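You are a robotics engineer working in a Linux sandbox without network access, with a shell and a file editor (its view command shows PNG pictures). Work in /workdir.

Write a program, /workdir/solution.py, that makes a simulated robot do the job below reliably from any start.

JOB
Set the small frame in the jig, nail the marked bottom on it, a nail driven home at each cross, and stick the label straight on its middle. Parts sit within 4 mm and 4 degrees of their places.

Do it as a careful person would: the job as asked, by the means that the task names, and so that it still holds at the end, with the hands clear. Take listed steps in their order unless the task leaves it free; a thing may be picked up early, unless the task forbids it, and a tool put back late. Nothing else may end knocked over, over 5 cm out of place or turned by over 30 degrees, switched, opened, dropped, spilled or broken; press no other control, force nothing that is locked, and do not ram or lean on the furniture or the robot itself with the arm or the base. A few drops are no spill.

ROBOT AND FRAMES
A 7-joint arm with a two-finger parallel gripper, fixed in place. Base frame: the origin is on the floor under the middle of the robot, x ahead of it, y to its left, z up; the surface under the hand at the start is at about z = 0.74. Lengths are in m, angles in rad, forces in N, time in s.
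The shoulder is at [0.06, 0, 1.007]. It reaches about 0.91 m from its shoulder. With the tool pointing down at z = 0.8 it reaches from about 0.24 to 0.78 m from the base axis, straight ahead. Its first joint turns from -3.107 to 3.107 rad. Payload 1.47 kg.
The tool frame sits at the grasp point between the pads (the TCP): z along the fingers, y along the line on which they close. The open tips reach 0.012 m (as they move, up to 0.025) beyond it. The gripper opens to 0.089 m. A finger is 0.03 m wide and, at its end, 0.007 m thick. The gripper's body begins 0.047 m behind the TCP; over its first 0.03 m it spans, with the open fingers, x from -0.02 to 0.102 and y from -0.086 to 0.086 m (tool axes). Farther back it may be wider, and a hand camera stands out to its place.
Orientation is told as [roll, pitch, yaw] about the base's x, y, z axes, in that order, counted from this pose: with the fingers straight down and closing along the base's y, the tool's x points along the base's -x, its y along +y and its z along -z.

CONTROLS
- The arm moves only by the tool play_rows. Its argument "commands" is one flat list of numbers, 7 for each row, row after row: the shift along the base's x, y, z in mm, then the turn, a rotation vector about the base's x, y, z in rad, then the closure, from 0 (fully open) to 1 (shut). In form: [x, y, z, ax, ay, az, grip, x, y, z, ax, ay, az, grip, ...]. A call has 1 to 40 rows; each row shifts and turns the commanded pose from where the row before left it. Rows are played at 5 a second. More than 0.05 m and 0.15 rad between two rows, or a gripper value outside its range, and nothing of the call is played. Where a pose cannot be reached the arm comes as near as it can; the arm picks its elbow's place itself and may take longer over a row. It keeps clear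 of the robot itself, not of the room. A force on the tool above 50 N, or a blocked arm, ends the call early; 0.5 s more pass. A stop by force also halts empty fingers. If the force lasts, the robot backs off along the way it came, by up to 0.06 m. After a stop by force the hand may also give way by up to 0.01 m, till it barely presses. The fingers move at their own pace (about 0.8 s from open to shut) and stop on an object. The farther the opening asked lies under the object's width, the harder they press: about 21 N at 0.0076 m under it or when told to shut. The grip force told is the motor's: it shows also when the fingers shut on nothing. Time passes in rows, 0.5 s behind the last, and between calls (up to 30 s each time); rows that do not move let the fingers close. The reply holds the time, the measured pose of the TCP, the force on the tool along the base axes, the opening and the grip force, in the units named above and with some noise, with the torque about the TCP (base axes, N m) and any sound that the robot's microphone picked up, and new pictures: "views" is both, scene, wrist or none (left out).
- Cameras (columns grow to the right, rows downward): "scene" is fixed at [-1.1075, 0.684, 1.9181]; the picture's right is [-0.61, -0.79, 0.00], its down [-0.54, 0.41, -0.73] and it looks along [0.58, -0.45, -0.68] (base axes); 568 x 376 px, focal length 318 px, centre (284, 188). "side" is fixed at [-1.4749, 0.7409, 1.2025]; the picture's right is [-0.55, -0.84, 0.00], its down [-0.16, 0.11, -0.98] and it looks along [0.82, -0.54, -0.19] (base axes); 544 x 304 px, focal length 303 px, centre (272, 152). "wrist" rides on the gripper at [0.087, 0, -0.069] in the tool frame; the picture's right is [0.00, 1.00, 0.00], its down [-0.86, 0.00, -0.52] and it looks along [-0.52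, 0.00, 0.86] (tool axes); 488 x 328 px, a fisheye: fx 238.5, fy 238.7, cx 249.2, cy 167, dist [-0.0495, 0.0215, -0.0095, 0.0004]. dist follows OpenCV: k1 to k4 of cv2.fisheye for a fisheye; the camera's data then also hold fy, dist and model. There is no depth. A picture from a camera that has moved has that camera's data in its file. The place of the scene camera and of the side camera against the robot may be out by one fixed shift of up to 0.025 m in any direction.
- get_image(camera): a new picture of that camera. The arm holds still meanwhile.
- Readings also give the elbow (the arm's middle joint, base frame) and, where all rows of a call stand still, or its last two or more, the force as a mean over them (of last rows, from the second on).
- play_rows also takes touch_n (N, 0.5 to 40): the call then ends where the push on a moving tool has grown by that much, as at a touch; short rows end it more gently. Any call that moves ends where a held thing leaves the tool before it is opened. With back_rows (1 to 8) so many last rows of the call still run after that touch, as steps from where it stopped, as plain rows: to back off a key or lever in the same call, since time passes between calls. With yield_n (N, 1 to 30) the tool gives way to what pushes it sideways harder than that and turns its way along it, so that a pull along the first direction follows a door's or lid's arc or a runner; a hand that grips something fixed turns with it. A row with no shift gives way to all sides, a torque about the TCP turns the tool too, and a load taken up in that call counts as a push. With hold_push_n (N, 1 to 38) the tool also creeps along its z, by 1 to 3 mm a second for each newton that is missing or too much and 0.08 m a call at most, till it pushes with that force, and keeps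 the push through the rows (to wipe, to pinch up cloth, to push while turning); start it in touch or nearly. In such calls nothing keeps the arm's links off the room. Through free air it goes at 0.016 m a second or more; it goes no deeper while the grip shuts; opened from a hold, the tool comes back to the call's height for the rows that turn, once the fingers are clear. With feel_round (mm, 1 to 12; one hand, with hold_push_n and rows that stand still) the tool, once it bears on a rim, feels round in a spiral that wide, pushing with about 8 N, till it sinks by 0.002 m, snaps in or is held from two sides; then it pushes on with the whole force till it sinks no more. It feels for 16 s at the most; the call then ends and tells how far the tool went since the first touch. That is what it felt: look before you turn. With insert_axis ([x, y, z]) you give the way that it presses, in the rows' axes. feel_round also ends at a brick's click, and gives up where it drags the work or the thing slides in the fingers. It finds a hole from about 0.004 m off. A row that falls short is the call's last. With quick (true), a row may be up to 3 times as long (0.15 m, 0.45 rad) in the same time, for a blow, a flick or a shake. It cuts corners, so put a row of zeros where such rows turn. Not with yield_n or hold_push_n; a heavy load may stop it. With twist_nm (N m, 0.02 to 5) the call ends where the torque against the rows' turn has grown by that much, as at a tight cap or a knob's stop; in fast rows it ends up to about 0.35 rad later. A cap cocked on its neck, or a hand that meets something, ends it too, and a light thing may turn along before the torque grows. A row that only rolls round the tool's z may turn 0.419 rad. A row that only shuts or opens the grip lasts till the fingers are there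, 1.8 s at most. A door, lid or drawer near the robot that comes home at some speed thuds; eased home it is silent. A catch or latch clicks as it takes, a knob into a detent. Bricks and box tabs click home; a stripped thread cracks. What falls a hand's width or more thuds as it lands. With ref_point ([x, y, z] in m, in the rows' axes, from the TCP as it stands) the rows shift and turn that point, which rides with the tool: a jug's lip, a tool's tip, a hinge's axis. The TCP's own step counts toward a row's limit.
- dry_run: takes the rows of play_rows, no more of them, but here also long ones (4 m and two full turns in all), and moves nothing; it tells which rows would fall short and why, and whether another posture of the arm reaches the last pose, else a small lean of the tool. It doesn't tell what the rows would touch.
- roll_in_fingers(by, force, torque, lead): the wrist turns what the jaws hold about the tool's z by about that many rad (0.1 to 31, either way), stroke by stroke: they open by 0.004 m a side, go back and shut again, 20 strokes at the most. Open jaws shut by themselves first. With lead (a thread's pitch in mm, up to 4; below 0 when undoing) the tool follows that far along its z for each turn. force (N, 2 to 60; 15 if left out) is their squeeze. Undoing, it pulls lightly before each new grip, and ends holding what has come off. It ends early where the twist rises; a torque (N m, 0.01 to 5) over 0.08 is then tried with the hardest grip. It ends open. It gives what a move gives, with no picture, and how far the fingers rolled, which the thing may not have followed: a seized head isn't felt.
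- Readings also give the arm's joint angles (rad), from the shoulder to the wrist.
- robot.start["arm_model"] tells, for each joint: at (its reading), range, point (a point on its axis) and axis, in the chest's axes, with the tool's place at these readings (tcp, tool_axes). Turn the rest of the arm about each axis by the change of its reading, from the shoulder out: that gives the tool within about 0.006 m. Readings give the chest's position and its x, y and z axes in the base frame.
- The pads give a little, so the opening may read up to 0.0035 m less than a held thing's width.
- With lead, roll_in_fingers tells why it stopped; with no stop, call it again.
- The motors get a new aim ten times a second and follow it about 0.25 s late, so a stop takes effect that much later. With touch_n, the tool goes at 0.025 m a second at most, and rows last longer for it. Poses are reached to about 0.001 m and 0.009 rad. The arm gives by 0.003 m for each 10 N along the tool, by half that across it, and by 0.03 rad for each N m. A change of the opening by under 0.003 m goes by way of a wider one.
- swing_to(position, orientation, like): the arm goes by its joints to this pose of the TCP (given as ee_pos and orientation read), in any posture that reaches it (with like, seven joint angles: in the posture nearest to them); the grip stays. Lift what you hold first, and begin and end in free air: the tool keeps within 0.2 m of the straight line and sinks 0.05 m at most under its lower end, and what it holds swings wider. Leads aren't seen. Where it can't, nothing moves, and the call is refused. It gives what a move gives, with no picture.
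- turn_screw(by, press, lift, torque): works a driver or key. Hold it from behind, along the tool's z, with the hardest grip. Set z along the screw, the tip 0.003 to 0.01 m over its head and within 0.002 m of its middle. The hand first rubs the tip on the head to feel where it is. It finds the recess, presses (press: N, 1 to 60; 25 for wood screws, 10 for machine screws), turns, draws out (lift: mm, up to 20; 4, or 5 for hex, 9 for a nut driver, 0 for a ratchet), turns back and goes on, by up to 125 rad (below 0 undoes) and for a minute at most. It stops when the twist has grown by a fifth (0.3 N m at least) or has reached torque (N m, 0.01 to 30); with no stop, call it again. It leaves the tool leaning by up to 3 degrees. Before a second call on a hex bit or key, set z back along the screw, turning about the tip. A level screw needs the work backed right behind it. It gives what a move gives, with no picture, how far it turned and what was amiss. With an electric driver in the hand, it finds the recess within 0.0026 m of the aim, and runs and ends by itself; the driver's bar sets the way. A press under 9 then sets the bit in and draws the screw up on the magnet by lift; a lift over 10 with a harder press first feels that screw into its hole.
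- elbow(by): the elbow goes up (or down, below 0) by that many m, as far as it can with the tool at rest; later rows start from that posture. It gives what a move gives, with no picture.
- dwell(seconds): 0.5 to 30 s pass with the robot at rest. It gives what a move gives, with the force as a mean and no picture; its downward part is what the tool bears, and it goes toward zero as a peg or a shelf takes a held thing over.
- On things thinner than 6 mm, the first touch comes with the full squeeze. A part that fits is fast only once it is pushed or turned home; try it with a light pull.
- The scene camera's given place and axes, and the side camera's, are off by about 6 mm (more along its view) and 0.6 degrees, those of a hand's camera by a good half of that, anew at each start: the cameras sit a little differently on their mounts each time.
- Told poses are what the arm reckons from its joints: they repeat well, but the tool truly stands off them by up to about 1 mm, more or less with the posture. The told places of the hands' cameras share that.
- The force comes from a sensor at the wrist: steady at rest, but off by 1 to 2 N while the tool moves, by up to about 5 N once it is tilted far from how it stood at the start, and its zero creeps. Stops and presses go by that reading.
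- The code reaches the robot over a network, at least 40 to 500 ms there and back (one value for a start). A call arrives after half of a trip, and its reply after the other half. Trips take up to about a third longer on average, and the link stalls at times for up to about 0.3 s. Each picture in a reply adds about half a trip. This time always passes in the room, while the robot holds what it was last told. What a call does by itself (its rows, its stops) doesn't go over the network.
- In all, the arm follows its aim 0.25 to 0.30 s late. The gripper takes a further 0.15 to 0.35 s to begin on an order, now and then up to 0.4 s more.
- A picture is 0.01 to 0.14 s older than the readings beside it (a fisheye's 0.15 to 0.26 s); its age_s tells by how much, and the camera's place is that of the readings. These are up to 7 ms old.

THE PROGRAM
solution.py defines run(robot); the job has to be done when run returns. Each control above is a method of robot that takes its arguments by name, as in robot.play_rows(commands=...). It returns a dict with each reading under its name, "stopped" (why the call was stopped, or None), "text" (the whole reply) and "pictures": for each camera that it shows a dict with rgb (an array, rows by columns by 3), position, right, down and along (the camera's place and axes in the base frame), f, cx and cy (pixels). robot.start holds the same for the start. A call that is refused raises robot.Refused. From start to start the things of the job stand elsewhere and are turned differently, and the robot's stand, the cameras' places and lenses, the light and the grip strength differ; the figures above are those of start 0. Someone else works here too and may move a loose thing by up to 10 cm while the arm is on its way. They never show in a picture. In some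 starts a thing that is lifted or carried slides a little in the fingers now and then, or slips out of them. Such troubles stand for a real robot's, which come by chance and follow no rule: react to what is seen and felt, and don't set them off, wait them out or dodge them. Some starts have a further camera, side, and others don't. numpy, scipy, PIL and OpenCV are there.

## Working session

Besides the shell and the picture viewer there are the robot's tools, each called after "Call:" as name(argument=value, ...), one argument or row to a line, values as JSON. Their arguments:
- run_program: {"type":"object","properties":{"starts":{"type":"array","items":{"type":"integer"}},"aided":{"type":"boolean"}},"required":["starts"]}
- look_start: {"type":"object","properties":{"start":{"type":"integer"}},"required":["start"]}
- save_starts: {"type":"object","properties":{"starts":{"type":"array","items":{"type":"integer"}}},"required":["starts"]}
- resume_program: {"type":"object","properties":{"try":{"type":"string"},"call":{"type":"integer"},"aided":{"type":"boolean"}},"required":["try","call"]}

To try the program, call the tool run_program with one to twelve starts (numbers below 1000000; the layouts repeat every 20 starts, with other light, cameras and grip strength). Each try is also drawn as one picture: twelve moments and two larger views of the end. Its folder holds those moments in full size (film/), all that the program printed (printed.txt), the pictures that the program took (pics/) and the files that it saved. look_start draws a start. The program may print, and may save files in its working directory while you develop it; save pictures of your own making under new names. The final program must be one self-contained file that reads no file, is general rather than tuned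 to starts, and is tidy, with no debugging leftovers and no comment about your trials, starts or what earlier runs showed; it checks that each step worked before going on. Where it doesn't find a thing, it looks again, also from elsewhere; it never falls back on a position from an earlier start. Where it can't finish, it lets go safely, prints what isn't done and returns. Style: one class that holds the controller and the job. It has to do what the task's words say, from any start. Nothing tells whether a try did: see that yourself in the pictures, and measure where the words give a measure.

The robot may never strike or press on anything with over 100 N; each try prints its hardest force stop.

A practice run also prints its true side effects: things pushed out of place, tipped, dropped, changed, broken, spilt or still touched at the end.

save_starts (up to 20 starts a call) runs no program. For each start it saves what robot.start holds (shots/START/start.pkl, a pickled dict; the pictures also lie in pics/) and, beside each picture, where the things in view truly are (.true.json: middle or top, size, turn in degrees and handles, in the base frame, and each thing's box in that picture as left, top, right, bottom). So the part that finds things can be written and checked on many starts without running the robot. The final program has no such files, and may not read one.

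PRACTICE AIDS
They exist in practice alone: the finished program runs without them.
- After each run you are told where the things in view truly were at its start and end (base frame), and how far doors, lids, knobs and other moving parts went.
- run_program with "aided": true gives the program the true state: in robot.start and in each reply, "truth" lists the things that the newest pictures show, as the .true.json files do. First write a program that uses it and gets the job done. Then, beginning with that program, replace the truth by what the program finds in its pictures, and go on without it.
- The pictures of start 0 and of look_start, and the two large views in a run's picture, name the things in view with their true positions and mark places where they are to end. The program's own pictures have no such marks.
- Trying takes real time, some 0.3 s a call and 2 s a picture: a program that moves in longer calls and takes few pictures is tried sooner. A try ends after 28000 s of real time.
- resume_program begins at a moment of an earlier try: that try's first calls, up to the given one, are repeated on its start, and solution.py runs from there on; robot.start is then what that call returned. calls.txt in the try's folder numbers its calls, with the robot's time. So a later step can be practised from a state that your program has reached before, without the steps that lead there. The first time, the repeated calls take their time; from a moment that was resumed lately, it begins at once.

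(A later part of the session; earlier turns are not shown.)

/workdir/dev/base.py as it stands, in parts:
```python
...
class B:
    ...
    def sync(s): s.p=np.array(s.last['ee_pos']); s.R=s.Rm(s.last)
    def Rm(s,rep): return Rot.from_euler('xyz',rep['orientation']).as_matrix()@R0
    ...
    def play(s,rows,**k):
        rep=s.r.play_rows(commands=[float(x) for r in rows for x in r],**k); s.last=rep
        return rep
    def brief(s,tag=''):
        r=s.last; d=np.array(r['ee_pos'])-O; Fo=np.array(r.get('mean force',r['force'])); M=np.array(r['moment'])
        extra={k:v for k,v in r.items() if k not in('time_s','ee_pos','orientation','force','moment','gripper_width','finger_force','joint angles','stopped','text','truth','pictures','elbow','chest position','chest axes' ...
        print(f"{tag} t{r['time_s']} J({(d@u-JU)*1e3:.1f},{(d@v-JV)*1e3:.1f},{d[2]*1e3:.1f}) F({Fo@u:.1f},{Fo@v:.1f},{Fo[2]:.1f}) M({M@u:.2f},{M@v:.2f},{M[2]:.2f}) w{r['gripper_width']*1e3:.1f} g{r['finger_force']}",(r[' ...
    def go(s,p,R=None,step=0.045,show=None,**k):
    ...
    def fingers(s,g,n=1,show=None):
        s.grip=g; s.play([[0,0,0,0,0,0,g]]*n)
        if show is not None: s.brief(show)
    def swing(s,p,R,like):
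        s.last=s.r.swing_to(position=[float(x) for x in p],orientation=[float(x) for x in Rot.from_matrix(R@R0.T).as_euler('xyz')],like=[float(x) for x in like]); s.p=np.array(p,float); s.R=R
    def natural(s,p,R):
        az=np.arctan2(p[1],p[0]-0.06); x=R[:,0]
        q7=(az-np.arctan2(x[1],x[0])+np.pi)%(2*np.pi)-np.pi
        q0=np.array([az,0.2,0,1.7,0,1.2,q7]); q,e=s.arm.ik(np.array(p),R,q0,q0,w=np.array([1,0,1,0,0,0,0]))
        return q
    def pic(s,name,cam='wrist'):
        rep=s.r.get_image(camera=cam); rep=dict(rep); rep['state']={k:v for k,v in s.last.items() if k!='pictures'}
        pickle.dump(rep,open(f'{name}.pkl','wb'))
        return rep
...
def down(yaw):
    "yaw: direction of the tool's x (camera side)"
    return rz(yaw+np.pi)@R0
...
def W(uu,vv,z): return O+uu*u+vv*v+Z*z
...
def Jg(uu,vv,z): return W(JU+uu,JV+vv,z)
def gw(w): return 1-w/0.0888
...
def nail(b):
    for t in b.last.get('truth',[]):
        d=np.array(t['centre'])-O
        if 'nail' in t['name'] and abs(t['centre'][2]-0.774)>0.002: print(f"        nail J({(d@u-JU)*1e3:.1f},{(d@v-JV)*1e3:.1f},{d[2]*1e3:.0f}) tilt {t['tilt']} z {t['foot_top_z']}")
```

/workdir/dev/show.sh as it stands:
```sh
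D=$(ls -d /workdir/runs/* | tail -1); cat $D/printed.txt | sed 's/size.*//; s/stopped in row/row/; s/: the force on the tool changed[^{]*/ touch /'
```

```bash
cd /workdir; for r in 007 008 009 010 011; do echo == $r; cat runs/${r}_start0/printed.txt | sed 's/size.*//; s/stopped in row/row/; s/: the force on the tool changed[^{]*/ touch /' | cut -c1-160 | head -70; done
```

```text
== 007
over t97.5 J(203.4,-4.5,830.7) F(-0.1,0.1,0.0) M(0.00,0.00,0.00) w20.4 g0.1  
at t99.9 J(203.3,-4.7,801.3) F(-0.1,-0.1,0.1) M(0.01,-0.01,0.00) w20.4 g0.0  
shut t102.2 J(203.2,-4.8,801.4) F(-0.0,0.1,0.0) M(-0.01,0.01,0.00) w3.2 g18.1  
      wire nail J(203.3,-45.1,774) yaw -45.0 tilt 2 z [0.761, 0.787] 
      wire nail J(288.1,-45.1,774) yaw -45.0 tilt 2 z [0.761, 0.787] 
      wire nail J(203.3,-5.5,774) yaw -45.0 tilt 2 z [0.761, 0.787] 
      wire nail J(245.7,-5.5,774) yaw -45.0 tilt 2 z [0.761, 0.787] 
      wire nail J(287.4,-4.8,774) yaw -45.0 tilt 2 z [0.761, 0.787] 
pull t103.8 J(203.0,-4.8,804.5) F(-0.2,-0.1,0.1) M(0.01,-0.02,-0.01) w3.2 g18.4  
pull t104.7 J(203.2,-4.5,808.1) F(-0.1,0.4,-0.1) M(-0.05,-0.01,0.00) w3.2 g18.0  
pull t105.7 J(203.0,-5.0,810.2) F(-0.4,-0.0,-0.2) M(-0.01,-0.06,0.00) w3.2 g17.7  
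pull t106.7 J(203.1,-4.8,813.2) F(-0.1,0.2,-0.1) M(-0.02,-0.01,0.00) w3.2 g17.9  
up t110.5 J(203.1,-4.8,859.8) F(0.0,0.1,-0.1) M(-0.00,0.01,0.00) w3.2 g18.1  
      wire nail J(245.7,-45.1,774) yaw -45.0 tilt 2 z [0.761, 0.787] 
      wire nail J(288.1,-45.1,774) yaw -45.0 tilt 2 z [0.761, 0.787] 
      wire nail J(203.3,-5.5,833) yaw -45.0 tilt 2 z [0.819, 0.846] 
      wire nail J(245.7,-5.5,774) yaw -45.0 tilt 2 z [0.761, 0.787] 
      wire nail J(287.4,-4.8,774) yaw -45.0 tilt 2 z [0.761, 0.787] 
over t114.7 J(82.2,57.3,851.8) F(-0.1,0.1,0.1) M(0.01,-0.02,0.01) w3.2 g18.3  
      wire nail J(82.3,57.5,825) yaw -45.0 tilt 2 z [0.811, 0.838] 
      wire nail J(287.4,-4.8,774) yaw -45.0 tilt 2 z [0.761, 0.787] 
STOP touch t118.0 J(82.4,57.4,844.3) F(-0.0,0.1,0.5) M(0.01,0.03,0.01) w3.2 g17.7 row 11 touch 
rest t119.4 J(82.4,57.4,844.3) F(-0.1,0.1,0.4) M(0.03,0.01,0.00) w3.2 g17.8  
      wire nail J(82.3,57.5,817) yaw -45.0 tilt 2 z [0.804, 0.83] 
      wire nail J(245.7,-5.5,774) yaw -45.0 tilt 2 z [0.761, 0.787] 
      wire nail J(287.4,-4.8,774) yaw -45.0 tilt 2 z [0.761, 0.787] 
press t121.9 J(82.4,57.5,844.2) F(-0.1,0.2,2.3) M(0.02,0.01,0.00) w3.2 g17.7  
      wire nail J(288.1,-45.1,774) yaw -45.0 tilt 2 z [0.761, 0.787] 
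      wire nail J(82.3,57.5,817) yaw -45.0 tilt 2 z [0.804, 0.83] 
      wire nail J(245.7,-5.5,774) yaw -45.0 tilt 2 z [0.761, 0.787] 
      wire nail J(287.4,-4.8,774) yaw -45.0 tilt 2 z [0.761, 0.787] 
press t124.1 J(82.3,57.6,844.2) F(-0.0,-0.5,4.2) M(-0.06,-0.01,0.00) w3.2 g18.5  
      wire nail J(288.1,-45.1,774) yaw -45.0 tilt 2 z [0.761, 0.787] 
      wire nail J(82.3,57.5,817) yaw -45.0 tilt 2 z [0.804, 0.83] 
      wire nail J(245.7,-5.5,774) yaw -45.0 tilt 2 z [0.761, 0.787] 
      wire nail J(287.4,-4.8,774) yaw -45.0 tilt 2 z [0.761, 0.787] 
press t126.3 J(82.2,58.0,844.0) F(-0.1,-0.8,5.5) M(-0.02,-0.04,0.01) w3.2 g18.3  
      wire nail J(288.1,-45.1,774) yaw -45.0 tilt 2 z [0.761, 0.787] 
      wire nail J(82.3,57.5,817) yaw -45.0 tilt 2 z [0.804, 0.83] 
      wire nail J(245.7,-5.5,774) yaw -45.0 tilt 2 z [0.761, 0.787] 
      wire nail J(287.4,-4.8,774) yaw -45.0 tilt 2 z [0.761, 0.787] 
press t128.5 J(82.1,58.1,844.0) F(-0.1,-0.2,6.5) M(-0.02,-0.02,0.01) w3.2 g18.1  
      wire nail J(288.1,-45.1,774) yaw -45.0 tilt 2 z [0.761, 0.787] 
      wire nail J(82.3,57.5,817) yaw -45.0 tilt 2 z [0.804, 0.83] 
      wire nail J(245.7,-5.5,774) yaw -45.0 tilt 2 z [0.761, 0.787] 
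      wire nail J(287.4,-4.8,774) yaw -45.0 tilt 2 z [0.761, 0.787] 
press t130.7 J(82.0,58.4,843.9) F(-0.0,-0.6,7.8) M(-0.06,-0.00,0.01) w3.2 g17.4  
      wire nail J(288.1,-45.1,774) yaw -45.0 tilt 2 z [0.761, 0.787] 
      wire nail J(82.3,57.5,817) yaw -45.0 tilt 2 z [0.804, 0.83] 
      wire nail J(245.7,-5.5,774) yaw -45.0 tilt 2 z [0.761, 0.787] 
      wire nail J(287.4,-4.8,774) yaw -45.0 tilt 2 z [0.761, 0.787] 
press t132.9 J(81.8,59.2,843.9) F(-0.1,-0.3,8.8) M(-0.02,-0.05,0.00) w3.2 g17.5  
      wire nail J(288.1,-45.1,774) yaw -45.0 tilt 2 z [0.761, 0.787] 
      wire nail J(82.3,58.9,817) yaw -45.0 tilt 3 z [0.804, 0.83] 
      wire nail J(245.7,-5.5,774) yaw -45.0 tilt 2 z [0.761, 0.787] 
      wire nail J(287.4,-4.8,774) yaw -45.0 tilt 2 z [0.761, 0.787] 
press t135.1 J(81.9,59.6,843.7) F(-0.1,0.1,9.8) M(0.01,-0.06,0.01) w3.2 g18.2  
      wire nail J(288.1,-45.1,774) yaw -45.0 tilt 2 z [0.761, 0.787] 
      wire nail J(82.3,58.9,817) yaw -45.0 tilt 3 z [0.804, 0.83] 
      wire nail J(245.7,-5.5,774) yaw -45.0 tilt 2 z [0.761, 0.787] 
      wire nail J(287.4,-4.8,774) yaw -45.0 tilt 2 z [0.761, 0.787] 
press t137.3 J(81.9,59.6,843.7) F(-0.0,0.1,9.8) M(-0.02,-0.05,0.00) w3.2 g17.8  
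      wire nail J(288.1,-45.1,774) yaw -45.0 tilt 2 z [0.761, 0.787] 
      wire nail J(82.3,58.9,817) yaw -45.0 tilt 3 z [0.804, 0.83] 
      wire nail J(245.7,-5.5,774) yaw -45.0 tilt 2 z [0.761, 0.787] 
      wire nail J(287.4,-4.8,774) yaw -45.0 tilt 2 z [0.761, 0.787] 
press t139.5 J(81.8,60.1,842.6) F(-0.1,0.3,9.9) M(-0.03,-0.08,0.00) w3.2 g17.6  
      wire nail J(288.1,-45.1,774) yaw -45.0 tilt 2 z [0.761, 0.787] 
      wire nail J(82.3,58.9,817) yaw -45.0 tilt 4 z [0.803, 0.83] 
      wire nail J(245.7,-5.5,774) yaw -45.0 tilt 2 z [0.761, 0.787] 
== 008
start t114.7 J(82.3,57.3,851.8) F(-0.1,0.1,0.1) M(0.01,-0.02,0.01) w3.2 g18.0  {'arm_model': {'at': [0.94876, -0.24731, -0.34313, 2.05495, -0.08517, 1.32209, -2
jab t116.1 J(82.1,60.9,839.3) F(0.0,1.0,9.6) M(-0.01,-0.02,0.00) w3.2 g17.6  
rest t117.8 J(82.1,60.7,839.3) F(0.1,1.0,9.9) M(-0.01,-0.03,0.01) w3.2 g18.2  
        nail J(82.3,58.9,817) tilt 6 z [0.803, 0.83]
open t119.8 J(82.1,60.7,839.5) F(-0.1,0.1,0.3) M(0.01,0.00,0.01) w19.9 g0.2  
        nail J(82.3,73.0,804) tilt 96 z [0.8, 0.807]
        nail J(105.7,86.5,753) tilt 88 z [0.751, 0.756]
== 009
STOP touch t118.0 J(82.5,56.8,844.2) F(-0.1,0.2,0.6) M(0.01,0.01,0.01) w3.2 g18.0 row 8 touch 
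rest t119.4 J(82.5,56.8,844.2) F(-0.1,0.0,0.4) M(0.01,0.01,0.01) w3.2 g18.0  
        nail J(82.3,56.1,817) tilt 2 z [0.804, 0.83]
press t120.8 J(81.6,55.6,844.2) F(0.4,0.6,1.8) M(-0.01,-0.02,0.00) w3.2 g18.0  
        nail J(81.6,55.4,817) tilt 3 z [0.804, 0.83]
press t122.2 J(81.4,55.7,844.2) F(0.1,-0.4,4.0) M(-0.01,-0.04,0.00) w3.2 g17.8  
        nail J(81.6,55.4,817) tilt 3 z [0.804, 0.83]
press t123.6 J(81.6,55.6,844.1) F(-0.5,-0.3,6.4) M(-0.03,-0.01,0.00) w3.2 g18.2  
        nail J(81.6,55.4,817) tilt 3 z [0.804, 0.83]
press t124.9 J(82.1,55.9,844.0) F(-0.3,-0.7,7.8) M(-0.04,-0.04,0.00) w3.2 g18.0  
        nail J(82.3,56.1,817) tilt 2 z [0.804, 0.83]
press t126.3 J(81.6,56.6,843.9) F(-0.3,-0.4,8.8) M(-0.02,-0.04,0.01) w3.2 g17.3  
        nail J(82.3,56.1,817) tilt 2 z [0.804, 0.83]
press t127.7 J(82.1,56.8,843.7) F(-0.3,0.0,9.9) M(-0.02,0.04,0.01) w3.2 g17.8  
        nail J(82.3,56.1,817) tilt 1 z [0.804, 0.83]
press t129.1 J(82.1,55.8,842.4) F(-0.3,-0.3,9.9) M(-0.01,-0.00,0.01) w3.2 g18.3  
        nail J(82.3,56.1,817) tilt 3 z [0.804, 0.83]
press t130.5 J(82.1,55.5,841.2) F(-0.1,-0.2,10.0) M(-0.03,-0.03,0.01) w3.2 g18.3  
        nail J(81.6,55.4,817) tilt 3 z [0.804, 0.83]
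press t131.9 J(82.5,55.7,839.2) F(-0.2,-0.3,10.1) M(0.00,-0.04,0.00) w3.2 g17.9  
        nail J(82.3,56.1,817) tilt 3 z [0.804, 0.83]
press t133.3 J(82.1,55.6,837.9) F(-0.2,-0.4,10.1) M(-0.02,-0.04,0.00) w3.2 g18.1  
        nail J(82.3,56.1,817) tilt 3 z [0.804, 0.83]
time_s: 133.3
ee_pos: [0.4205, 0.4749, 0.8379]
orientation: [0.002, 0.007, -2.354]
force: [-0.4, 0.0, 10.0]
mean force: [-0.42, -0.12, 10.08]
moment: [-0.04, -0.01, 0.0]
gripper_width: 0.0032
finger_force: 18.1
joint angles: [0.932, 0.555, -0.012, 1.663, 0.005, 0.918, 0.131]
elbow: [0.1791, 0.159, 1.229]
joints allow a turn about the tool's z of: [3.491, -3.665]
chest position: [-0.0001, -0.0001, 1.0069]
chest axes: [[1.0, 0.0, 0.0001], [0.0, 1.0, 0.0002], [-0.0001, -0.0002, 1.0]]
dwell t144.0 J(82.1,55.6,837.8) F(-0.2,-0.4,9.8) M(0.01,-0.04,0.00) w3.2 g17.9  
        nail J(82.3,56.1,817) tilt 3 z [0.804, 0.83]
hold t146.8 J(82.1,56.0,828.5) F(0.4,-1.3,11.6) M(-0.23,-0.04,0.01) w2.7 g17.3  
        nail J(81.6,55.4,816) tilt 5 z [0.803, 0.829]
open t149.2 J(82.4,55.3,829.2) F(0.4,0.2,1.1) M(-0.05,-0.06,0.01) w19.5 g0.0  
        nail J(86.6,43.3,805) tilt 88 z [0.802, 0.808]
STOP None t150.3 J(82.7,53.2,858.3) F(-0.3,-0.1,0.0) M(0.01,-0.03,0.00) w19.9 g0.1  
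        nail J(87.3,42.6,805) tilt 88 z [0.802, 0.808]
== 010
wall t9.5 J(0.0,72.3,811.6) F(-0.0,0.3,0.1) M(0.06,0.14,0.14) w19.9 g21.1  
push t10.9 J(0.0,72.3,811.5) F(0.7,-2.5,4.6) M(-0.31,0.01,0.09) w19.9 g21.3  
push t12.3 J(0.0,72.3,811.5) F(1.5,-5.9,10.2) M(-0.09,-0.01,-0.07) w19.9 g21.8  
push t13.7 J(-0.0,72.4,811.4) F(2.3,-8.9,15.4) M(-0.11,-0.21,0.00) w19.9 g21.7  
push t15.1 J(-0.0,72.4,811.4) F(3.0,-11.7,20.1) M(-0.47,-0.16,0.08) w19.9 g20.6  
push t16.4 J(-0.0,72.4,811.4) F(3.9,-15.2,26.0) M(-0.45,-0.08,0.03) w19.9 g20.9  
push t17.8 J(-0.0,72.4,811.4) F(4.7,-18.0,30.8) M(-0.59,-0.10,0.03) w19.9 g20.2  
push t19.2 J(-0.5,72.3,808.0) F(4.7,-18.7,32.3) M(-0.58,-0.13,0.01) w19.9 g20.6  
push t20.6 J(-1.0,72.2,805.1) F(4.8,-19.3,34.0) M(-0.58,-0.14,0.00) w19.9 g20.8  
STOP None t25.2 J(0.4,71.4,883.7) F(-0.4,-0.1,-0.2) M(0.01,-0.06,0.00) w34.9 g0.0  
shut t33.2 J(203.4,-4.0,811.1) F(-0.2,0.1,1.6) M(-0.06,-0.01,0.01) w0.0 g15.0  
push t34.6 J(203.7,-3.6,810.9) F(-0.2,0.1,4.7) M(-0.01,-0.04,0.01) w0.0 g14.9  
push t36.0 J(203.7,-3.1,811.1) F(-0.2,0.1,6.3) M(-0.02,-0.01,0.01) w0.0 g14.7  
push t37.4 J(204.0,-2.5,810.6) F(-0.3,-0.8,9.4) M(-0.06,-0.04,-0.01) w0.0 g14.9  
push t38.8 J(203.9,-2.3,810.5) F(0.4,-1.1,10.9) M(-0.04,-0.03,0.00) w0.0 g14.8  
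push t40.2 J(203.8,-1.8,810.5) F(0.2,-2.5,14.2) M(-0.11,-0.04,0.00) w0.0 g14.5  
push t41.6 J(203.7,-1.6,810.4) F(0.1,-2.0,15.5) M(-0.07,-0.03,0.00) w0.0 g14.8  
push t43.0 J(203.7,-0.8,810.4) F(0.1,-2.8,18.5) M(-0.10,-0.03,0.01) w0.0 g14.7  
STOP None t46.6 J(203.5,-4.6,848.2) F(-0.1,0.1,-0.3) M(-0.01,0.01,0.01) w19.9 g0.2  
shut t52.9 J(245.6,-4.5,802.9) F(-0.2,0.1,0.1) M(-0.02,-0.01,0.00) w3.2 g18.3  
push t54.3 J(245.7,-4.3,802.8) F(-0.2,-0.1,1.9) M(-0.01,0.01,0.00) w3.2 g18.2  
push t55.7 J(245.8,-4.0,802.8) F(-0.2,-0.6,5.5) M(-0.08,-0.02,0.01) w3.2 g18.0  
push t57.1 J(245.9,-3.4,802.6) F(-0.3,-0.6,7.7) M(-0.08,-0.01,0.00) w3.2 g18.3  
push t58.5 J(246.0,-3.1,802.3) F(0.1,-0.7,9.4) M(-0.06,-0.04,0.00) w3.2 g18.1  
push t59.9 J(245.9,-3.0,801.2) F(0.1,-0.5,10.0) M(-0.05,-0.05,0.00) w3.2 g18.0  
push t61.2 J(245.8,-2.8,799.6) F(0.2,-0.4,10.1) M(-0.03,-0.01,0.01) w3.2 g18.0  
push t62.6 J(245.8,-2.5,798.0) F(0.2,-0.3,10.0) M(-0.02,-0.02,0.01) w3.2 g18.1  
== 011
--- 0.8105 t8.7 J(203.4,-4.6,810.6) F(-0.0,-0.0,0.1) M(-0.01,-0.03,0.01) w12.4 g0.0  
shut t10.5 J(203.4,-4.6,811.2) F(-0.1,-0.0,0.9) M(0.01,-0.04,0.00) w0.0 g15.4  
STOP None t12.1 J(203.3,-5.4,814.5) F(0.1,-0.2,0.1) M(0.04,0.01,0.00) w0.0 g14.9 row 1: the held thing left the tool; the commanded pose is  
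lift t13.3 J(203.3,-5.4,814.6) F(-0.2,-0.1,0.1) M(0.03,-0.03,0.01) w0.0 g14.8  
push t16.7 J(203.6,-2.7,810.7) F(-0.8,-2.1,12.1) M(-0.03,-0.00,0.02) w0.0 g15.0  
push t18.7 J(203.6,-1.1,810.3) F(-0.2,-3.1,18.0) M(-0.09,-0.04,0.01) w0.0 g14.7  
--- 0.8095 t28.8 J(245.5,-5.0,809.6) F(-0.3,0.0,-0.1) M(0.01,-0.04,0.00) w12.0 g0.1  
shut t30.8 J(245.6,-4.4,811.3) F(-0.2,-0.1,1.6) M(-0.04,0.01,0.01) w0.0 g15.2  
STOP None t32.4 J(245.8,-6.1,812.7) F(-0.3,0.4,0.0) M(-0.06,-0.03,0.01) w0.0 g16.9 row 1: the held thing left the tool; the commanded pose is  
lift t33.6 J(245.7,-5.9,813.0) F(-0.2,0.1,0.0) M(-0.04,-0.02,0.01) w0.0 g17.4  
push t36.9 J(246.0,-2.9,810.5) F(-0.4,-1.7,13.1) M(-0.10,-0.00,0.00) w0.0 g15.1  
push t38.9 J(246.2,-1.2,810.2) F(-0.9,-3.1,19.2) M(-0.11,0.03,0.01) w0.0 g14.7  
--- 0.8088 t49.4 J(287.3,-4.5,809.0) F(-0.2,0.1,-0.1) M(0.00,-0.01,0.01) w12.0 g0.0  
shut t51.2 J(287.3,-4.5,809.0) F(-0.2,0.1,-0.0) M(-0.01,-0.01,0.00) w3.6 g18.5  
lift t53.8 J(287.5,-4.5,812.9) F(-0.1,0.2,-0.1) M(-0.02,0.01,0.01) w3.6 g18.2  
        nail J(287.4,-4.8,778) tilt 2 z [0.765, 0.792]
push t57.2 J(288.2,-2.6,807.1) F(-0.0,-1.1,8.8) M(-0.06,-0.04,0.00) w3.6 g17.9  
push t59.2 J(288.5,-2.1,803.8) F(-0.3,-0.2,9.8) M(-0.05,0.01,0.01) w3.2 g18.3  
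--- 0.8081 t68.5 J(203.9,-44.6,807.6) F(-0.2,0.1,-0.0) M(-0.01,-0.04,0.02) w12.0 g0.0  
shut t70.7 J(203.9,-44.6,807.5) F(-0.1,0.1,-0.1) M(0.02,-0.02,0.01) w3.6 g17.9  
lift t73.3 J(204.1,-44.6,812.0) F(-0.1,0.0,-0.4) M(0.00,-0.03,0.00) w3.6 g18.5  
        nail J(203.3,-45.1,779) tilt 3 z [0.765, 0.792]
push t76.6 J(203.8,-42.2,806.6) F(-0.4,-1.5,9.5) M(-0.04,-0.02,0.00) w3.6 g18.3  
push t78.6 J(203.8,-41.7,802.7) F(0.4,-0.9,9.8) M(-0.05,-0.04,0.00) w3.2 g17.7  
--- 0.8074 t87.4 J(245.4,-45.3,807.4) F(-0.1,0.2,-0.1) M(-0.03,-0.00,0.01) w12.0 g0.0  
shut t89.2 J(245.4,-45.3,807.4) F(-0.1,0.2,-0.0) M(0.00,0.00,0.00) w3.6 g18.3  
lift t91.8 J(245.5,-45.4,811.9) F(-0.0,0.1,-0.2) M(-0.04,-0.01,0.00) w3.6 g18.0  
        nail J(245.7,-45.1,779) tilt 2 z [0.766, 0.792]
push t95.1 J(245.8,-43.2,806.6) F(0.3,-1.4,9.1) M(-0.08,-0.01,0.00) w3.6 g17.6  
push t97.1 J(245.7,-42.4,801.8) F(0.0,-0.9,9.9) M(-0.03,-0.03,0.01) w3.2 g17.5  
--- 0.8065 t106.1 J(287.4,-44.4,806.0) F(-0.2,0.3,0.1) M(-0.05,-0.02,0.01) w12.0 g0.1  
shut t107.9 J(287.3,-44.4,806.0) F(-0.2,0.3,0.1) M(-0.06,-0.04,0.01) w3.6 g18.2  
lift t110.4 J(287.4,-44.6,811.2) F(0.0,0.1,-0.1) M(0.01,0.01,0.00) w3.6 g17.9  
        nail J(287.4,-44.4,779) tilt 2 z [0.766, 0.793]
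push t113.8 J(288.0,-42.7,805.3) F(-0.2,-1.4,9.3) M(-0.07,0.01,0.01) w3.2 g18.1  
push t115.8 J(288.0,-41.6,800.9) F(-0.2,-0.9,9.7) M(-0.08,-0.02,0.00) w3.2 g18.1  
```

View /workdir/start0/pics/000_scene.png

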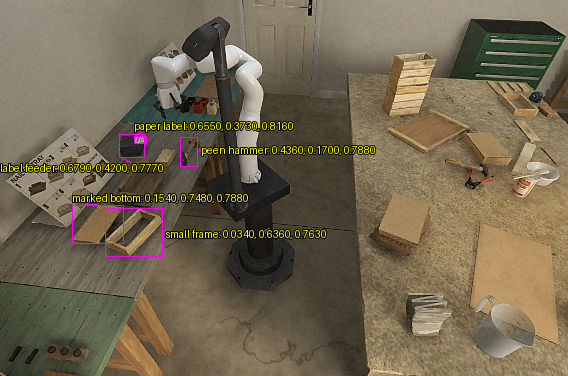

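```bash
cd /workdir; cat shots/0/*scene*.true.json 2>/dev/null | head -150; ls shots/0 shots/0/pics 2>/dev/null
```

```text
shots/0:
pics
start.pkl

shots/0/pics:
000_scene.json
000_scene.png
000_scene.true.json
000_side.json
000_side.png
000_side.true.json
000_wrist.json
000_wrist.png
000_wrist.true.json
```

```bash
cd /workdir; ls runs/007_start0 runs/007_start0/pics runs/009_start0 runs/009_start0/pics runs/008_start0/pics runs/003_start0/pics; cat dev/crop.py dev/mont.py; cat runs/006_start0/printed.txt | cut -c1-170 | tail -40
```

```text
runs/003_start0/pics:
000_scene.json
000_scene.png
000_side.json
000_side.png
000_wrist.json
000_wrist.png
005_wrist.json
005_wrist.png
008_wrist.json
008_wrist.png
012_wrist.json
012_wrist.png
016_wrist.json
016_wrist.png
020_wrist.json
020_wrist.png
023_wrist.json
023_wrist.png
027_wrist.json
027_wrist.png
033_wrist.json
033_wrist.png
037_wrist.json
037_wrist.png
040_wrist.json
040_wrist.png
044_wrist.json
044_wrist.png
050_wrist.json
050_wrist.png
054_wrist.json
054_wrist.png
060_wrist.json
060_wrist.png
066_wrist.json
066_wrist.png
072_wrist.json
072_wrist.png
076_wrist.json
076_wrist.png
080_wrist.json
080_wrist.png
086_wrist.json
086_wrist.png
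090_wrist.json
090_wrist.png
094_wrist.json
094_wrist.png
097_wrist.json
097_wrist.png
100_wrist.json
100_wrist.png
102_wrist.json
102_wrist.png

runs/007_start0:
calls.txt
film
film.png
n0.pkl
n1.pkl
n2.pkl
n3.pkl
n4.pkl
n5.pkl
n6.pkl
n7.pkl
pics
printed.txt
solution.py

runs/007_start0/pics:
071_wrist.json
071_wrist.png
076_wrist.json
076_wrist.png
078_wrist.json
078_wrist.png
081_wrist.json
081_wrist.png
089_wrist.json
089_wrist.png
093_wrist.json
093_wrist.png
097_wrist.json
097_wrist.png
130_wrist.json
130_wrist.png
133_wrist.json
133_wrist.png

runs/008_start0/pics:
096_wrist.json
096_wrist.png
101_wrist.json
101_wrist.png

runs/009_start0:
calls.txt
film
film.png
n1.pkl
pics
printed.txt
solution.py

runs/009_start0/pics:
116_wrist.json
116_wrist.png
import sys,pickle,numpy as np,cv2
x0,y0,x1,y1,sc,cols=map(int,sys.argv[1:7]); fs=sys.argv[7:]
ims=[]
for f in fs:
    a=pickle.load(open(f,'rb'))['pictures']['wrist']['rgb'][y0:y1,x0:x1,::-1] if f.endswith('pkl') else cv2.imread(f)[y0:y1,x0:x1]
    a=cv2.resize(((a/255.)**0.75*255).astype(np.uint8),None,fx=sc,fy=sc,interpolation=cv2.INTER_CUBIC); cv2.putText(a,f.split('/')[-1],(2,12),0,0.45,(0,255,255),1); ims.append(a)
h,w=ims[0].shape[:2]; M=np.zeros((h*((len(ims)+cols-1)//cols),w*cols,3),np.uint8)
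for k,a in enumerate(ims): M[k//cols*h:k//cols*h+h,k%cols*w:k%cols*w+w]=a
cv2.imwrite('/tmp/a.png',M)
import sys,pickle,numpy as np,cv2
def load(f):
    if f.endswith('.pkl'):
        r=pickle.load(open(f,'rb')); p=r['pictures']; 
        return cv2.cvtColor(np.ascontiguousarray((p.get('wrist') or list(p.values())[0])['rgb']),cv2.COLOR_RGB2BGR)
    return cv2.imread(f)
out=sys.argv[1]; cols=int(sys.argv[2]); sc=float(sys.argv[3]); fs=sys.argv[4:]
ims=[cv2.resize(load(f),None,fx=sc,fy=sc,interpolation=cv2.INTER_CUBIC) for f in fs]
h=max(a.shape[0] for a in ims);w=max(a.shape[1] for a in ims)
M=np.zeros((h*((len(ims)+cols-1)//cols),w*cols,3),np.uint8)
for k,a in enumerate(ims):
    cv2.putText(a,fs[k].split('/')[-1],(2,12),0,0.45,(0,255,255),1)
    M[k//cols*h:k//cols*h+a.shape[0],k%cols*w:k%cols*w+a.shape[1]]=a
cv2.imwrite(out,M)
STOP side t24.3 J(-0.1,-60.3,828.2) F(0.1,0.4,-0.1) M(-0.11,-0.09,0.02) w12.0 g21.0 stopped in row 4: the force on the tool changed by as much as was aske 
rest t25.8 J(-0.4,-60.5,828.2) F(0.2,0.2,0.1) M(-0.09,-0.08,0.01) w12.0 g21.0  
      small frame J(1.0,-5.5,790) yaw -45.0 tilt 1 z [0.766, 0.814] size [0.211, 0.122, 0.046] 
STOP side t28.5 J(-1.7,-61.3,828.2) F(0.1,0.3,0.0) M(-0.11,-0.12,-0.04) w12.0 g21.1 stopped in row 4: the force on the tool changed by as much as was aske 
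rest t30.6 J(-0.9,-61.1,828.4) F(-0.2,0.1,0.0) M(-0.12,-0.15,-0.01) w12.0 g20.8  
      small frame J(0.3,-6.2,790) yaw -45.0 tilt 1 z [0.767, 0.814] size [0.211, 0.122, 0.046] 
STOP far t34.4 J(-0.4,-53.7,827.4) F(-0.1,-0.3,-1.8) M(-0.13,-0.01,-0.03) w12.0 g20.9 stopped in row 10: the force on the tool changed by as much as was ask 
rest t35.8 J(-0.5,-53.8,827.8) F(-0.2,-0.2,-1.5) M(-0.13,-0.04,-0.03) w12.0 g20.9  
      small frame J(0.3,0.9,790) yaw -45.0 tilt 1 z [0.765, 0.814] size [0.211, 0.122, 0.046] 
STOP down t39.9 J(-0.5,-55.1,812.3) F(0.1,-0.5,0.4) M(-0.04,-0.14,-0.06) w12.0 g20.4 stopped in row 11: the force on the tool changed by as much as was ask 
rest t41.3 J(-0.6,-55.0,812.3) F(-0.1,-0.2,0.2) M(-0.08,-0.23,-0.03) w12.0 g21.0  
      small frame J(1.0,0.2,775) yaw -45.0 tilt 0 z [0.752, 0.798] size [0.211, 0.122, 0.046] 
open t43.1 J(-0.6,-54.9,812.3) F(-0.2,-0.1,-0.0) M(0.03,-0.03,0.02) w26.5 g0.1  
      small frame J(1.0,0.2,775) yaw -45.0 tilt 0 z [0.752, 0.798] size [0.211, 0.122, 0.046] 
before t50.1 J(-299.3,-39.8,793.1) F(0.4,0.2,0.2) M(-0.04,0.01,0.05) w16.4 g0.1  
in t52.8 J(-299.9,-4.4,792.6) F(0.4,0.2,0.1) M(-0.04,0.01,0.05) w16.4 g0.1  
      marked bottom J(-299.5,60.3,788) yaw -45.0 tilt 0 z [0.785, 0.791] size [0.21, 0.121, 0.006] 
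lift t55.3 J(-299.6,-5.5,809.7) F(0.1,0.4,-0.3) M(-0.07,-0.01,0.02) w16.8 g0.6  
      marked bottom J(-299.5,63.1,795) yaw -45.0 tilt 8 z [0.783, 0.806] size [0.21, 0.121, 0.006] 
shut t57.1 J(-299.6,-5.5,809.4) F(-0.0,0.3,0.1) M(-0.13,-0.00,-0.01) w6.1 g20.5  
      marked bottom J(-299.5,64.5,799) yaw -45.0 tilt 9 z [0.787, 0.811] size [0.21, 0.121, 0.006] 
up t60.5 J(-299.2,-5.7,859.1) F(0.1,0.1,-0.9) M(-0.13,-0.01,0.02) w6.1 g20.6  
      marked bottom J(-299.5,64.5,849) yaw -45.0 tilt 8 z [0.837, 0.861] size [0.21, 0.121, 0.006] 
over t65.2 J(-0.3,-90.9,859.2) F(0.1,0.1,-1.0) M(-0.09,-0.02,0.01) w6.1 g20.6  
      marked bottom J(-0.4,-18.2,849) yaw -45.0 tilt 8 z [0.837, 0.861] size [0.21, 0.121, 0.006] 
[1.545, 0.201, -0.126, 2.723, -2.482, 1.248, 1.457]
over t68.5 J(0.0,-90.5,825.4) F(0.0,0.1,-0.8) M(-0.09,-0.02,0.01) w6.1 g20.5  
STOP down t70.5 J(-0.1,-89.9,818.5) F(-0.2,0.2,-0.5) M(-0.08,-0.06,0.00) w6.1 g20.4 stopped in row 6: the force on the tool changed by as much as was aske 
rest t71.9 J(-0.1,-89.9,818.4) F(0.1,0.3,-0.4) M(-0.01,-0.04,-0.04) w6.1 g20.2  
      marked bottom J(0.3,-17.5,809) yaw -45.0 tilt 7 z [0.798, 0.819] size [0.21, 0.121, 0.006] 
open t73.6 J(-0.2,-90.0,818.3) F(0.1,0.1,-0.5) M(-0.06,-0.01,0.00) w17.2 g0.6  
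      marked bottom J(0.3,-17.5,806) yaw -45.0 tilt 5 z [0.798, 0.814] size [0.21, 0.121, 0.006] 
low t75.6 J(0.2,-90.2,802.7) F(0.1,0.2,0.1) M(-0.02,-0.02,0.00) w16.8 g0.1  
      marked bottom J(0.3,-17.5,801) yaw -45.0 tilt 0 z [0.798, 0.804] size [0.21, 0.121, 0.006] 
out t77.3 J(0.2,-125.5,803.1) F(-0.1,0.5,0.1) M(-0.04,-0.01,-0.03) w16.8 g0.1  
      marked bottom J(0.3,-17.5,801) yaw -45.0 tilt 0 z [0.798, 0.804] size [0.21, 0.121, 0.006] 
STOP push t83.3 J(0.2,-83.2,803.0) F(0.4,-1.0,1.3) M(0.02,0.01,0.02) w0.0 g17.3 stopped in row 17: the force on the tool changed by as much as was ask 
rest t84.7 J(0.2,-83.2,803.0) F(0.9,-0.1,1.8) M(0.01,0.00,0.04) w0.0 g17.2  
      marked bottom J(0.3,2.3,801) yaw -45.0 tilt 0 z [0.798, 0.804] size [0.21, 0.121, 0.006] 
      small frame J(1.0,1.6,775) yaw -45.0 tilt 0 z [0.752, 0.798] size [0.211, 0.122, 0.046] 
```

```bash
cd /workdir; cat dev/vis.py dev/edges.py dev/ortho.py
```

```text
import numpy as np, cv2, pickle
from scipy.spatial.transform import Rotation as Rot
from scipy.optimize import least_squares
np.set_printoptions(precision=4,suppress=True,linewidth=160)
class View:
    def __init__(s,pic,cal=None):
        s.pic=pic; s.rgb=pic['rgb']; A=np.array([pic['right'],pic['down'],pic['along']]).T
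        U,_,Vt=np.linalg.svd(A); s.R0=U@Vt; s.p0=np.array(pic['position'],float)
        s.k=np.array(pic['dist']) if 'dist' in pic else None
        s.set(np.zeros(6) if cal is None else cal)
    def set(s,cal):
        pic=s.pic
        s.p=s.p0+s.R0@cal[:3]; s.R=s.R0@Rot.from_rotvec(cal[3:6]).as_matrix()
        s.f=np.array([pic['f'],pic.get('fy',pic['f'])]); s.c=np.array([pic['cx'],pic['cy']])-0.5
        if len(cal)>6: s.f=s.f*(1+cal[6]); s.c=s.c+cal[7:9]*100
        if len(cal)>9: s.k=np.array(pic['dist'])+[cal[9],0,0,0]
        return s
    def proj(s,P):
        X=(np.asarray(P)-s.p)@s.R
        if s.k is None: return X[...,:2]/X[...,2:]*s.f+s.c
        r=np.hypot(X[...,0],X[...,1])+1e-12; t=np.arctan2(r,X[...,2]); t=np.minimum(t,1.5); t2=t*t
        d=t*(1+t2*(s.k[0]+t2*(s.k[1]+t2*(s.k[2]+t2*s.k[3]))))
        return X[...,:2]*(d/r)[...,None]*s.f+s.c
    def ray(s,px):
        m=(np.asarray(px,float)-s.c)/s.f
        if s.k is None:
            X=np.concatenate([m,np.ones_like(m[...,:1])],-1); X/=np.linalg.norm(X,axis=-1,keepdims=True)
        else:
            d=np.linalg.norm(m,axis=-1)+1e-12; t=d.copy()
            for _ in range(8):
                t2=t*t; t=d/(1+t2*(s.k[0]+t2*(s.k[1]+t2*(s.k[2]+t2*s.k[3]))))
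            X=np.concatenate([m*(np.sin(t)/d)[...,None],np.cos(t)[...,None]],-1)
        return X@s.R.T
    def hit(s,px,z):
        d=s.ray(px); return s.p+d*((z-s.p[2])/d[...,2])[...,None]
    def sample(s,P,img=None,interp=cv2.INTER_CUBIC):
        px=s.proj(P).astype(np.float32)
        return cv2.remap(s.rgb if img is None else img,px[...,0],px[...,1],interp)
    def mask(s):
        h,w=s.rgb.shape[:2]; m=np.zeros((h,w),np.uint8)
        cv2.circle(m,(int(s.c[0]),int(s.c[1])),236,255,-1)
        m[:3]=0; m[:,:3]=0; m[:,-3:]=0
        cv2.fillPoly(m,[np.array([[30,h],[85,255],[135,190],[175,190],[192,240],[175,290],[320,290],[318,240],[332,190],[375,190],[420,255],[475,h]])],0)
        return m
def grid(O,u,v,ur,vr,res):
    a=np.arange(ur[0],ur[1],res); b=np.arange(vr[1],vr[0],-res)
    return O+a[None,:,None]*u+b[:,None,None]*v
def load(f,cal=None):
    r=pickle.load(open(f,'rb')); V=View(r['pictures']['wrist'],cal); V.state=r.get('state'); return V
def matches(views,O,u,v,ur,vr,z,search,res=0.001,half=10):
    G=grid(np.array([O[0],O[1],z]),u,v,ur,vr,res); ims=[];ms=[]
    for V in views:
        g=cv2.cvtColor(V.rgb,cv2.COLOR_RGB2GRAY).astype(np.float32); g=np.log(g+10)
        o=V.sample(G,g); m=V.sample(G,V.mask(),cv2.INTER_NEAREST)>0
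        d=G-V.p; dist=np.linalg.norm(d,axis=-1); m&=(dist*dist/(V.p[2]-z)/238<0.0026)
        o=cv2.GaussianBlur(o,(0,0),1.0)-cv2.GaussianBlur(o,(0,0),5)
        m=cv2.erode(m.astype(np.uint8),np.ones((2*half+5,)*2,np.uint8),borderValue=0,borderType=cv2.BORDER_CONSTANT)
        k=half+search+1; m[:k]=0;m[-k:]=0;m[:,:k]=0;m[:,-k:]=0
        ims.append(o); ms.append(m)
    out=[]
    for i,V in enumerate(views):
        pts=cv2.goodFeaturesToTrack(ims[i],300,0.001,12,mask=ms[i],blockSize=9)
        if pts is None: continue
        for x,y in pts[:,0].astype(int):
            T=ims[i][y-half:y+half+1,x-half:x+half+1]
            for j in range(i+1,len(views)):
                if not ms[j][y,x]: continue
                k=half+search
                C=cv2.matchTemplate(ims[j][y-k:y+k+1,x-k:x+k+1],T,cv2.TM_CCOEFF_NORMED)
                _,c,_,(a,b)=cv2.minMaxLoc(C)
                if c<0.75 or min(a,b)==0 or max(a,b)==2*search: continue
                g=np.array([C[b,a+1]-C[b,a-1],C[b+1,a]-C[b-1,a]])/2
                hxy=(C[b+1,a+1]+C[b-1,a-1]-C[b+1,a-1]-C[b-1,a+1])/4
                H=-np.array([[C[b,a+1]+C[b,a-1]-2*c,hxy],[hxy,C[b+1,a]+C[b-1,a]-2*c]])
                if np.linalg.eigvalsh(H)[0]<0.02: continue
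                d=np.linalg.solve(H,g)+[a-search,b-search]
                out.append([i,j,*V.proj(G[y,x]),*views[j].proj(G[y,x]+res*(d[0]*u-d[1]*v))])
    return np.array(out)
def calibrate(views,M,x0,scale,intr=False):
    I=M[:,0].astype(int); J=M[:,1].astype(int)
    def f(x):
        A=np.zeros((len(M),3));Bb=A.copy()
        for k,V in enumerate(views):
            V.set(x[1:]); A[I==k]=V.hit(M[I==k,2:4],x[0]); Bb[J==k]=V.hit(M[J==k,4:6],x[0])
        return ((A-Bb)[:,:2]*1000).ravel()
    r=least_squares(f,x0,loss='cauchy',f_scale=scale,x_scale=0.001)
    e=np.linalg.norm(f(r.x).reshape(-1,2),axis=1)
    return r.x,e
from ortho import *
from scipy.ndimage import map_coordinates
def rz(a): return Rot.from_euler('z',a).as_matrix()
def box_edges(boxes,counts=None,step=0.004,foot=True):
    """boxes: (x0,x1,y0,y1,z0,z1)"""
    P=[];T=[];C=[];k=0
    for b in boxes:
        b=np.array(b).reshape(3,2)
        for ax in range(3):
            o=[i for i in range(3) if i!=ax]
            for i in range(2):
                for j in range(2):
                    L=b[ax,1]-b[ax,0]
                    n=counts[k] if counts is not None else int(abs(L)/step); k+=1; C.append(n)
                    if ax<2 and j==0 and not foot: continue
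                    p=np.zeros((n,3)); p[:,ax]=b[ax,0]+L*(np.arange(n)+0.5)/max(n,1); p[:,o[0]]=b[o[0],i]; p[:,o[1]]=b[o[1],j]
                    P.append(p); T.append(np.tile(np.eye(3)[ax],(n,1)))
    return np.vstack(P),np.vstack(T),C
def visible(P,eye,boxes):
    d=eye-P; d[np.abs(d)<1e-9]=1e-9; vis=np.ones(len(P),bool)
    for b in boxes:
        b=np.array(b).reshape(3,2); t0=(b[:,0]+2e-4-P)/d; t1=(b[:,1]-2e-4-P)/d
        vis&=~(np.maximum(np.minimum(t0,t1).max(1),0)<np.maximum(t0,t1).min(1))
    return vis
def find_edges(V,P,T,reach):
    if not hasattr(V,'lg'): V.lg=cv2.GaussianBlur(np.log(V.rgb.astype(np.float32)+12),(0,0),0.6); V.m=V.mask()
    a=V.proj(P); t=V.proj(P+T*0.001)-a; L=np.linalg.norm(t,axis=1); t/=L[:,None]+1e-9; n=t[:,::-1]*[1,-1]
    s=np.arange(-reach-0.5,reach+0.51,0.25)
    prof=0
    for off in (-1,0,1):
        q=(a[:,None]+n[:,None]*s[None,:,None]+t[:,None]*off).astype(np.float32)
        prof=prof+cv2.remap(V.lg,q[...,0],q[...,1],cv2.INTER_CUBIC)/3
    g=np.linalg.norm(prof[:,4:]-prof[:,:-4],axis=2); s=s[2:-2]
    k=np.argmax(g*np.exp(-(s/reach)**2*0.5),axis=1); ii=np.arange(len(k))
    ok=(k>0)&(k<len(s)-1)&(cv2.remap(V.m,q[...,0],q[...,1],cv2.INTER_NEAREST).min(1)>0)&(L>0.25)
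    k=np.clip(k,1,len(s)-2); g0,g1,g2=g[ii,k-1],g[ii,k],g[ii,k+1]
    d=s[k]+0.25*np.clip(0.5*(g0-g2)/np.minimum(g0+g2-2*g1,-1e-6),-1,1)
    return a+n*d[:,None],n,np.where(ok,g1,0)
def fit(views,model,x0,reaches=(4,3,2,1.5),foot=True,gmin=0.06,step=0.003):
    """model(x)->(boxes,R,t)"""
    x=np.array(x0,float); counts=box_edges(model(x)[0],step=step)[2]
    for reach in reaches:
        boxes,R,t=model(x); P,T,_=box_edges(boxes,counts,foot=foot); obs=[]
        for V in views:
            idx=np.flatnonzero(visible(P,(V.p-t)@R,boxes))
            q,n,g=find_edges(V,P[idx]@R.T+t,T[idx]@R.T,reach); k=g>gmin
            obs.append((idx[k],q[k],n[k],np.minimum(g[k],0.25)/0.25))
        def f(x):
            boxes,R,t=model(x); P=box_edges(boxes,counts,foot=foot)[0]@R.T+t
            return np.concatenate([((V.proj(P[i])-q)*n).sum(1)*w for V,(i,q,n,w) in zip(views,obs)]+[(x-x0)*20])
        r=least_squares(f,x,loss='cauchy',f_scale=0.3,x_scale=0.001,max_nfev=20); x=r.x
    return x,np.median(np.abs(r.fun))
def draw(V,boxes,R,t,sc=3,im=None,col=(0,255,0)):
    if im is None: im=cv2.resize(V.rgb[...,::-1],None,fx=sc,fy=sc,interpolation=cv2.INTER_CUBIC); im=np.clip(im*1.4,0,255).astype(np.uint8)
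    P,T,_=box_edges(boxes,step=0.002); k=visible(P,(V.p-t)@R,boxes)
    for x,y in (V.proj(P[k]@R.T+t)+0.5)*sc-0.5:
        if 0<x<im.shape[1]-1 and 0<y<im.shape[0]-1: im[int(round(y)),int(round(x))]=col
    return im
from vis import *
def ortho(V,O,u,v,ur,vr,res,step=0.01,gain=1.0,tag=''):
    G=grid(O,u,v,ur,vr,res); im=np.clip(V.sample(G)[...,::-1]*gain,0,255).astype(np.uint8).copy()
    for k in range(int(np.ceil(ur[0]/step)),int(ur[1]/step)+1):
        x=int(round((k*step-ur[0])/res))
        cv2.line(im,(x,0),(x,6),(0,255,255),1)
        if k%2==0: cv2.putText(im,f'{k*step*1000:.0f}',(x-10,18),0,0.33,(0,255,255),1)
        for j in range(int(np.ceil(vr[0]/step)),int(vr[1]/step)+1):
            y=int(round((vr[1]-j*step)/res))
            if 0<=y<im.shape[0] and 0<=x<im.shape[1]: im[y,x]=(255,255,0)
    for j in range(int(np.ceil(vr[0]/step)),int(vr[1]/step)+1):
        y=int(round((vr[1]-j*step)/res)); cv2.line(im,(0,y),(6,y),(0,255,255),1)
        if j%2==0: cv2.putText(im,f'{j*step*1000:.0f}',(8,y+4),0,0.33,(0,255,255),1)
    cv2.putText(im,tag,(40,im.shape[0]-8),0,0.5,(0,255,0),1)
    return im
def tile(ims,cols):
    h=max(a.shape[0] for a in ims);w=max(a.shape[1] for a in ims)
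    M=np.zeros((h*((len(ims)+cols-1)//cols),w*cols,3),np.uint8)
    for k,a in enumerate(ims): M[k//cols*h:k//cols*h+a.shape[0],k%cols*w:k%cols*w+a.shape[1]]=a
    return M
```

```bash
cd /workdir; python dev/crop.py 190 120 320 260 5 2 runs/007_start0/pics/089_wrist.png runs/007_start0/pics/093_wrist.png runs/007_start0/pics/097_wrist.png runs/009_start0/pics/116_wrist.png
```

```text
(no output)
```

View /tmp/a.png

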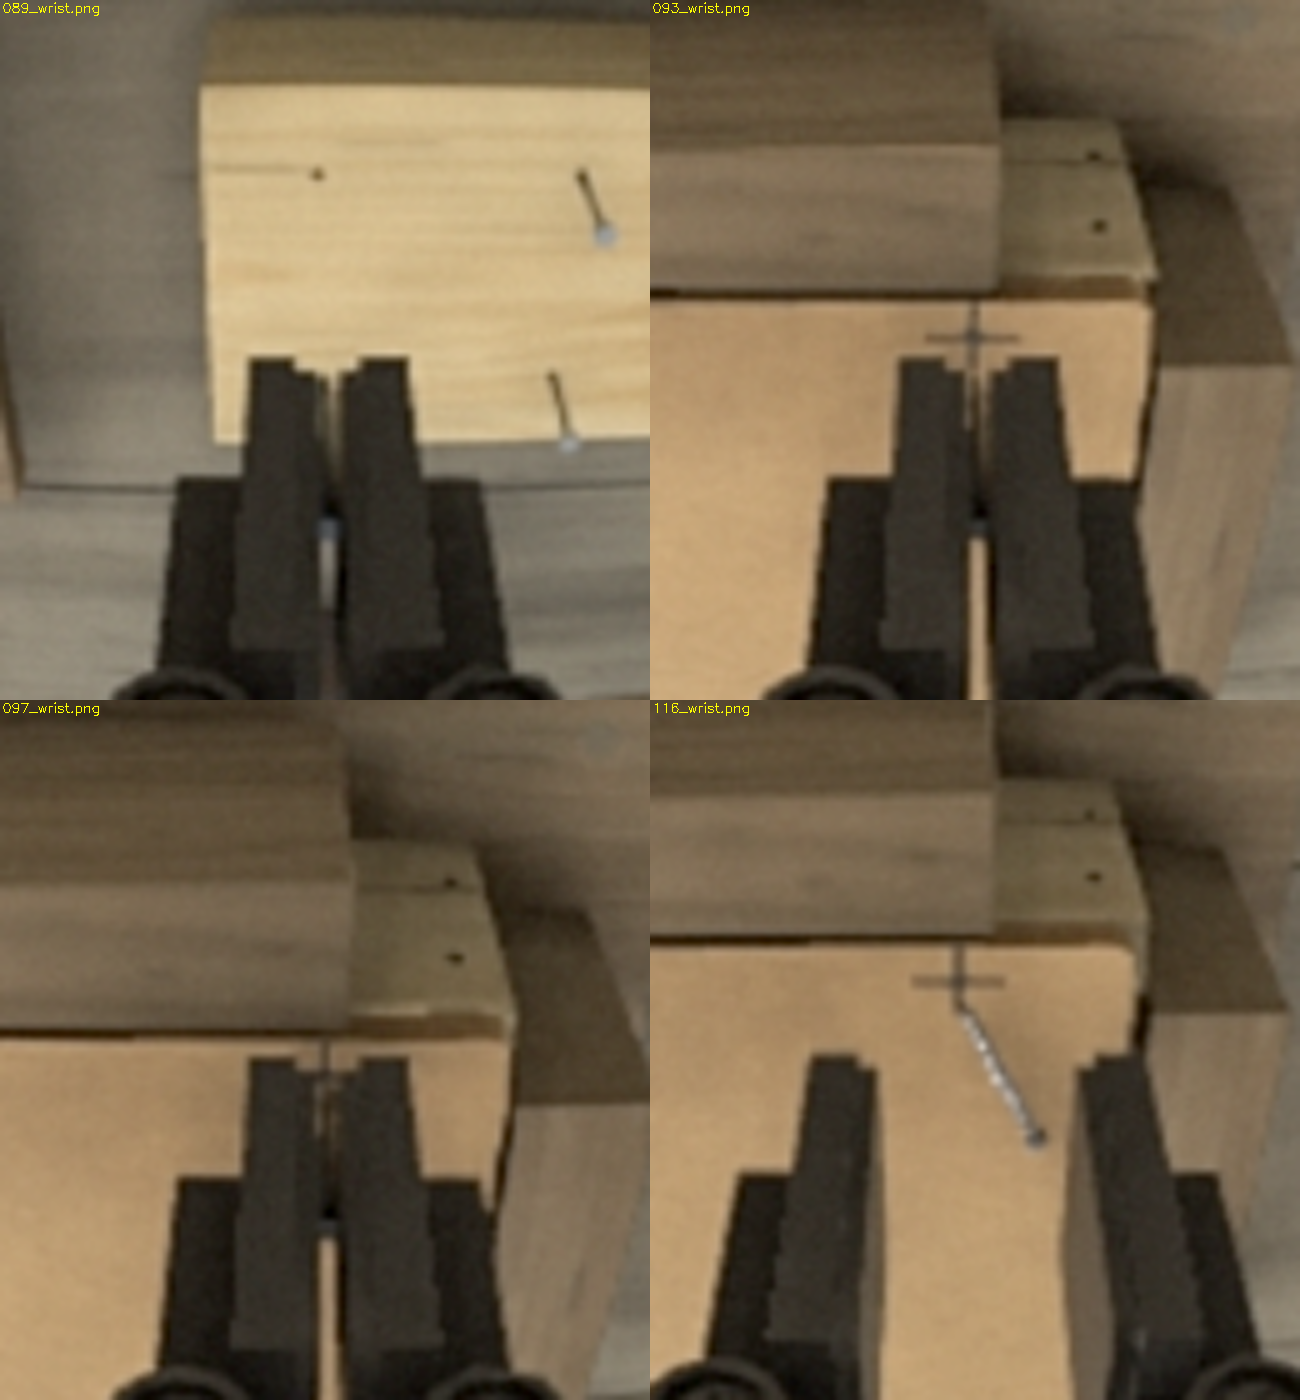

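```bash
cd /workdir; cat dev/base.py > solution.py; cat >> solution.py <<'EOF'
def run(robot):
    b=B(robot)
    R=down(a+np.pi/2); p=W(0.5,-0.085,0.9)
    b.swing(p,R,b.natural(p,R))
    k=0
    for (i,j,z) in [(-1,1,0.8083),(0,1,0.8083),(1,1,0.8076)]:
        N=W(0.5448+0.042*i,-0.0853+0.02*j,0); k+=1
        b.grip=gw(0.012)
        b.go(N+Z*0.87,R); b.go(N+Z*0.82,R); b.go(N+Z*z,R,step=0.005); b.fingers(b.grip,3,f'--- {z}')
        b.fingers(1,3,'shut')
        b.go(b.p+Z*0.015,step=0.01); b.go(N+Z*0.87); b.fingers(1,2,'lift'); nail(b); b.pic(f'n{k}a')
        C=Jg(0.0003+0.082*i,0.0568,0)
        b.go(C+Z*0.87); b.go(C+Z*(z+0.046)); b.go(C+Z*(z+0.040),step=0.001,touch_n=1.5,show='touch'); b.fingers(1,2,'rest'); nail(b)
        b.sync(); b.go(b.p-Z*0.001)
        for n in range(10):
            b.play([[0,0,0,*(v*0.025*(1 if k!=2 else -1)),1]]*2+[[0,0,0,0,0,0,1]]*2,ref_point=[float(x) for x in b.Rm(b.last)[:,2]*0.0235]); b.brief(f'tilt {n}'); nail(b)
            if b.last['gripper_width']<0.001: break
        b.pic(f'n{k}b')
        for n in range(8):
            b.play([[*(-v*0.45),-1.5,0,0,0,1]]*2+[[0,0,0,0,0,0,1]]*2); b.brief('push'); nail(b)
        b.pic(f'n{k}c')
        b.sync(); b.go(b.p+Z*0.003); b.fingers(gw(0.012),2,'open'); nail(b); b.go(b.p+Z*0.02); b.go(b.p,R); b.pic(f'n{k}d'); nail(b)
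EOF
```

```text
(no output)
```

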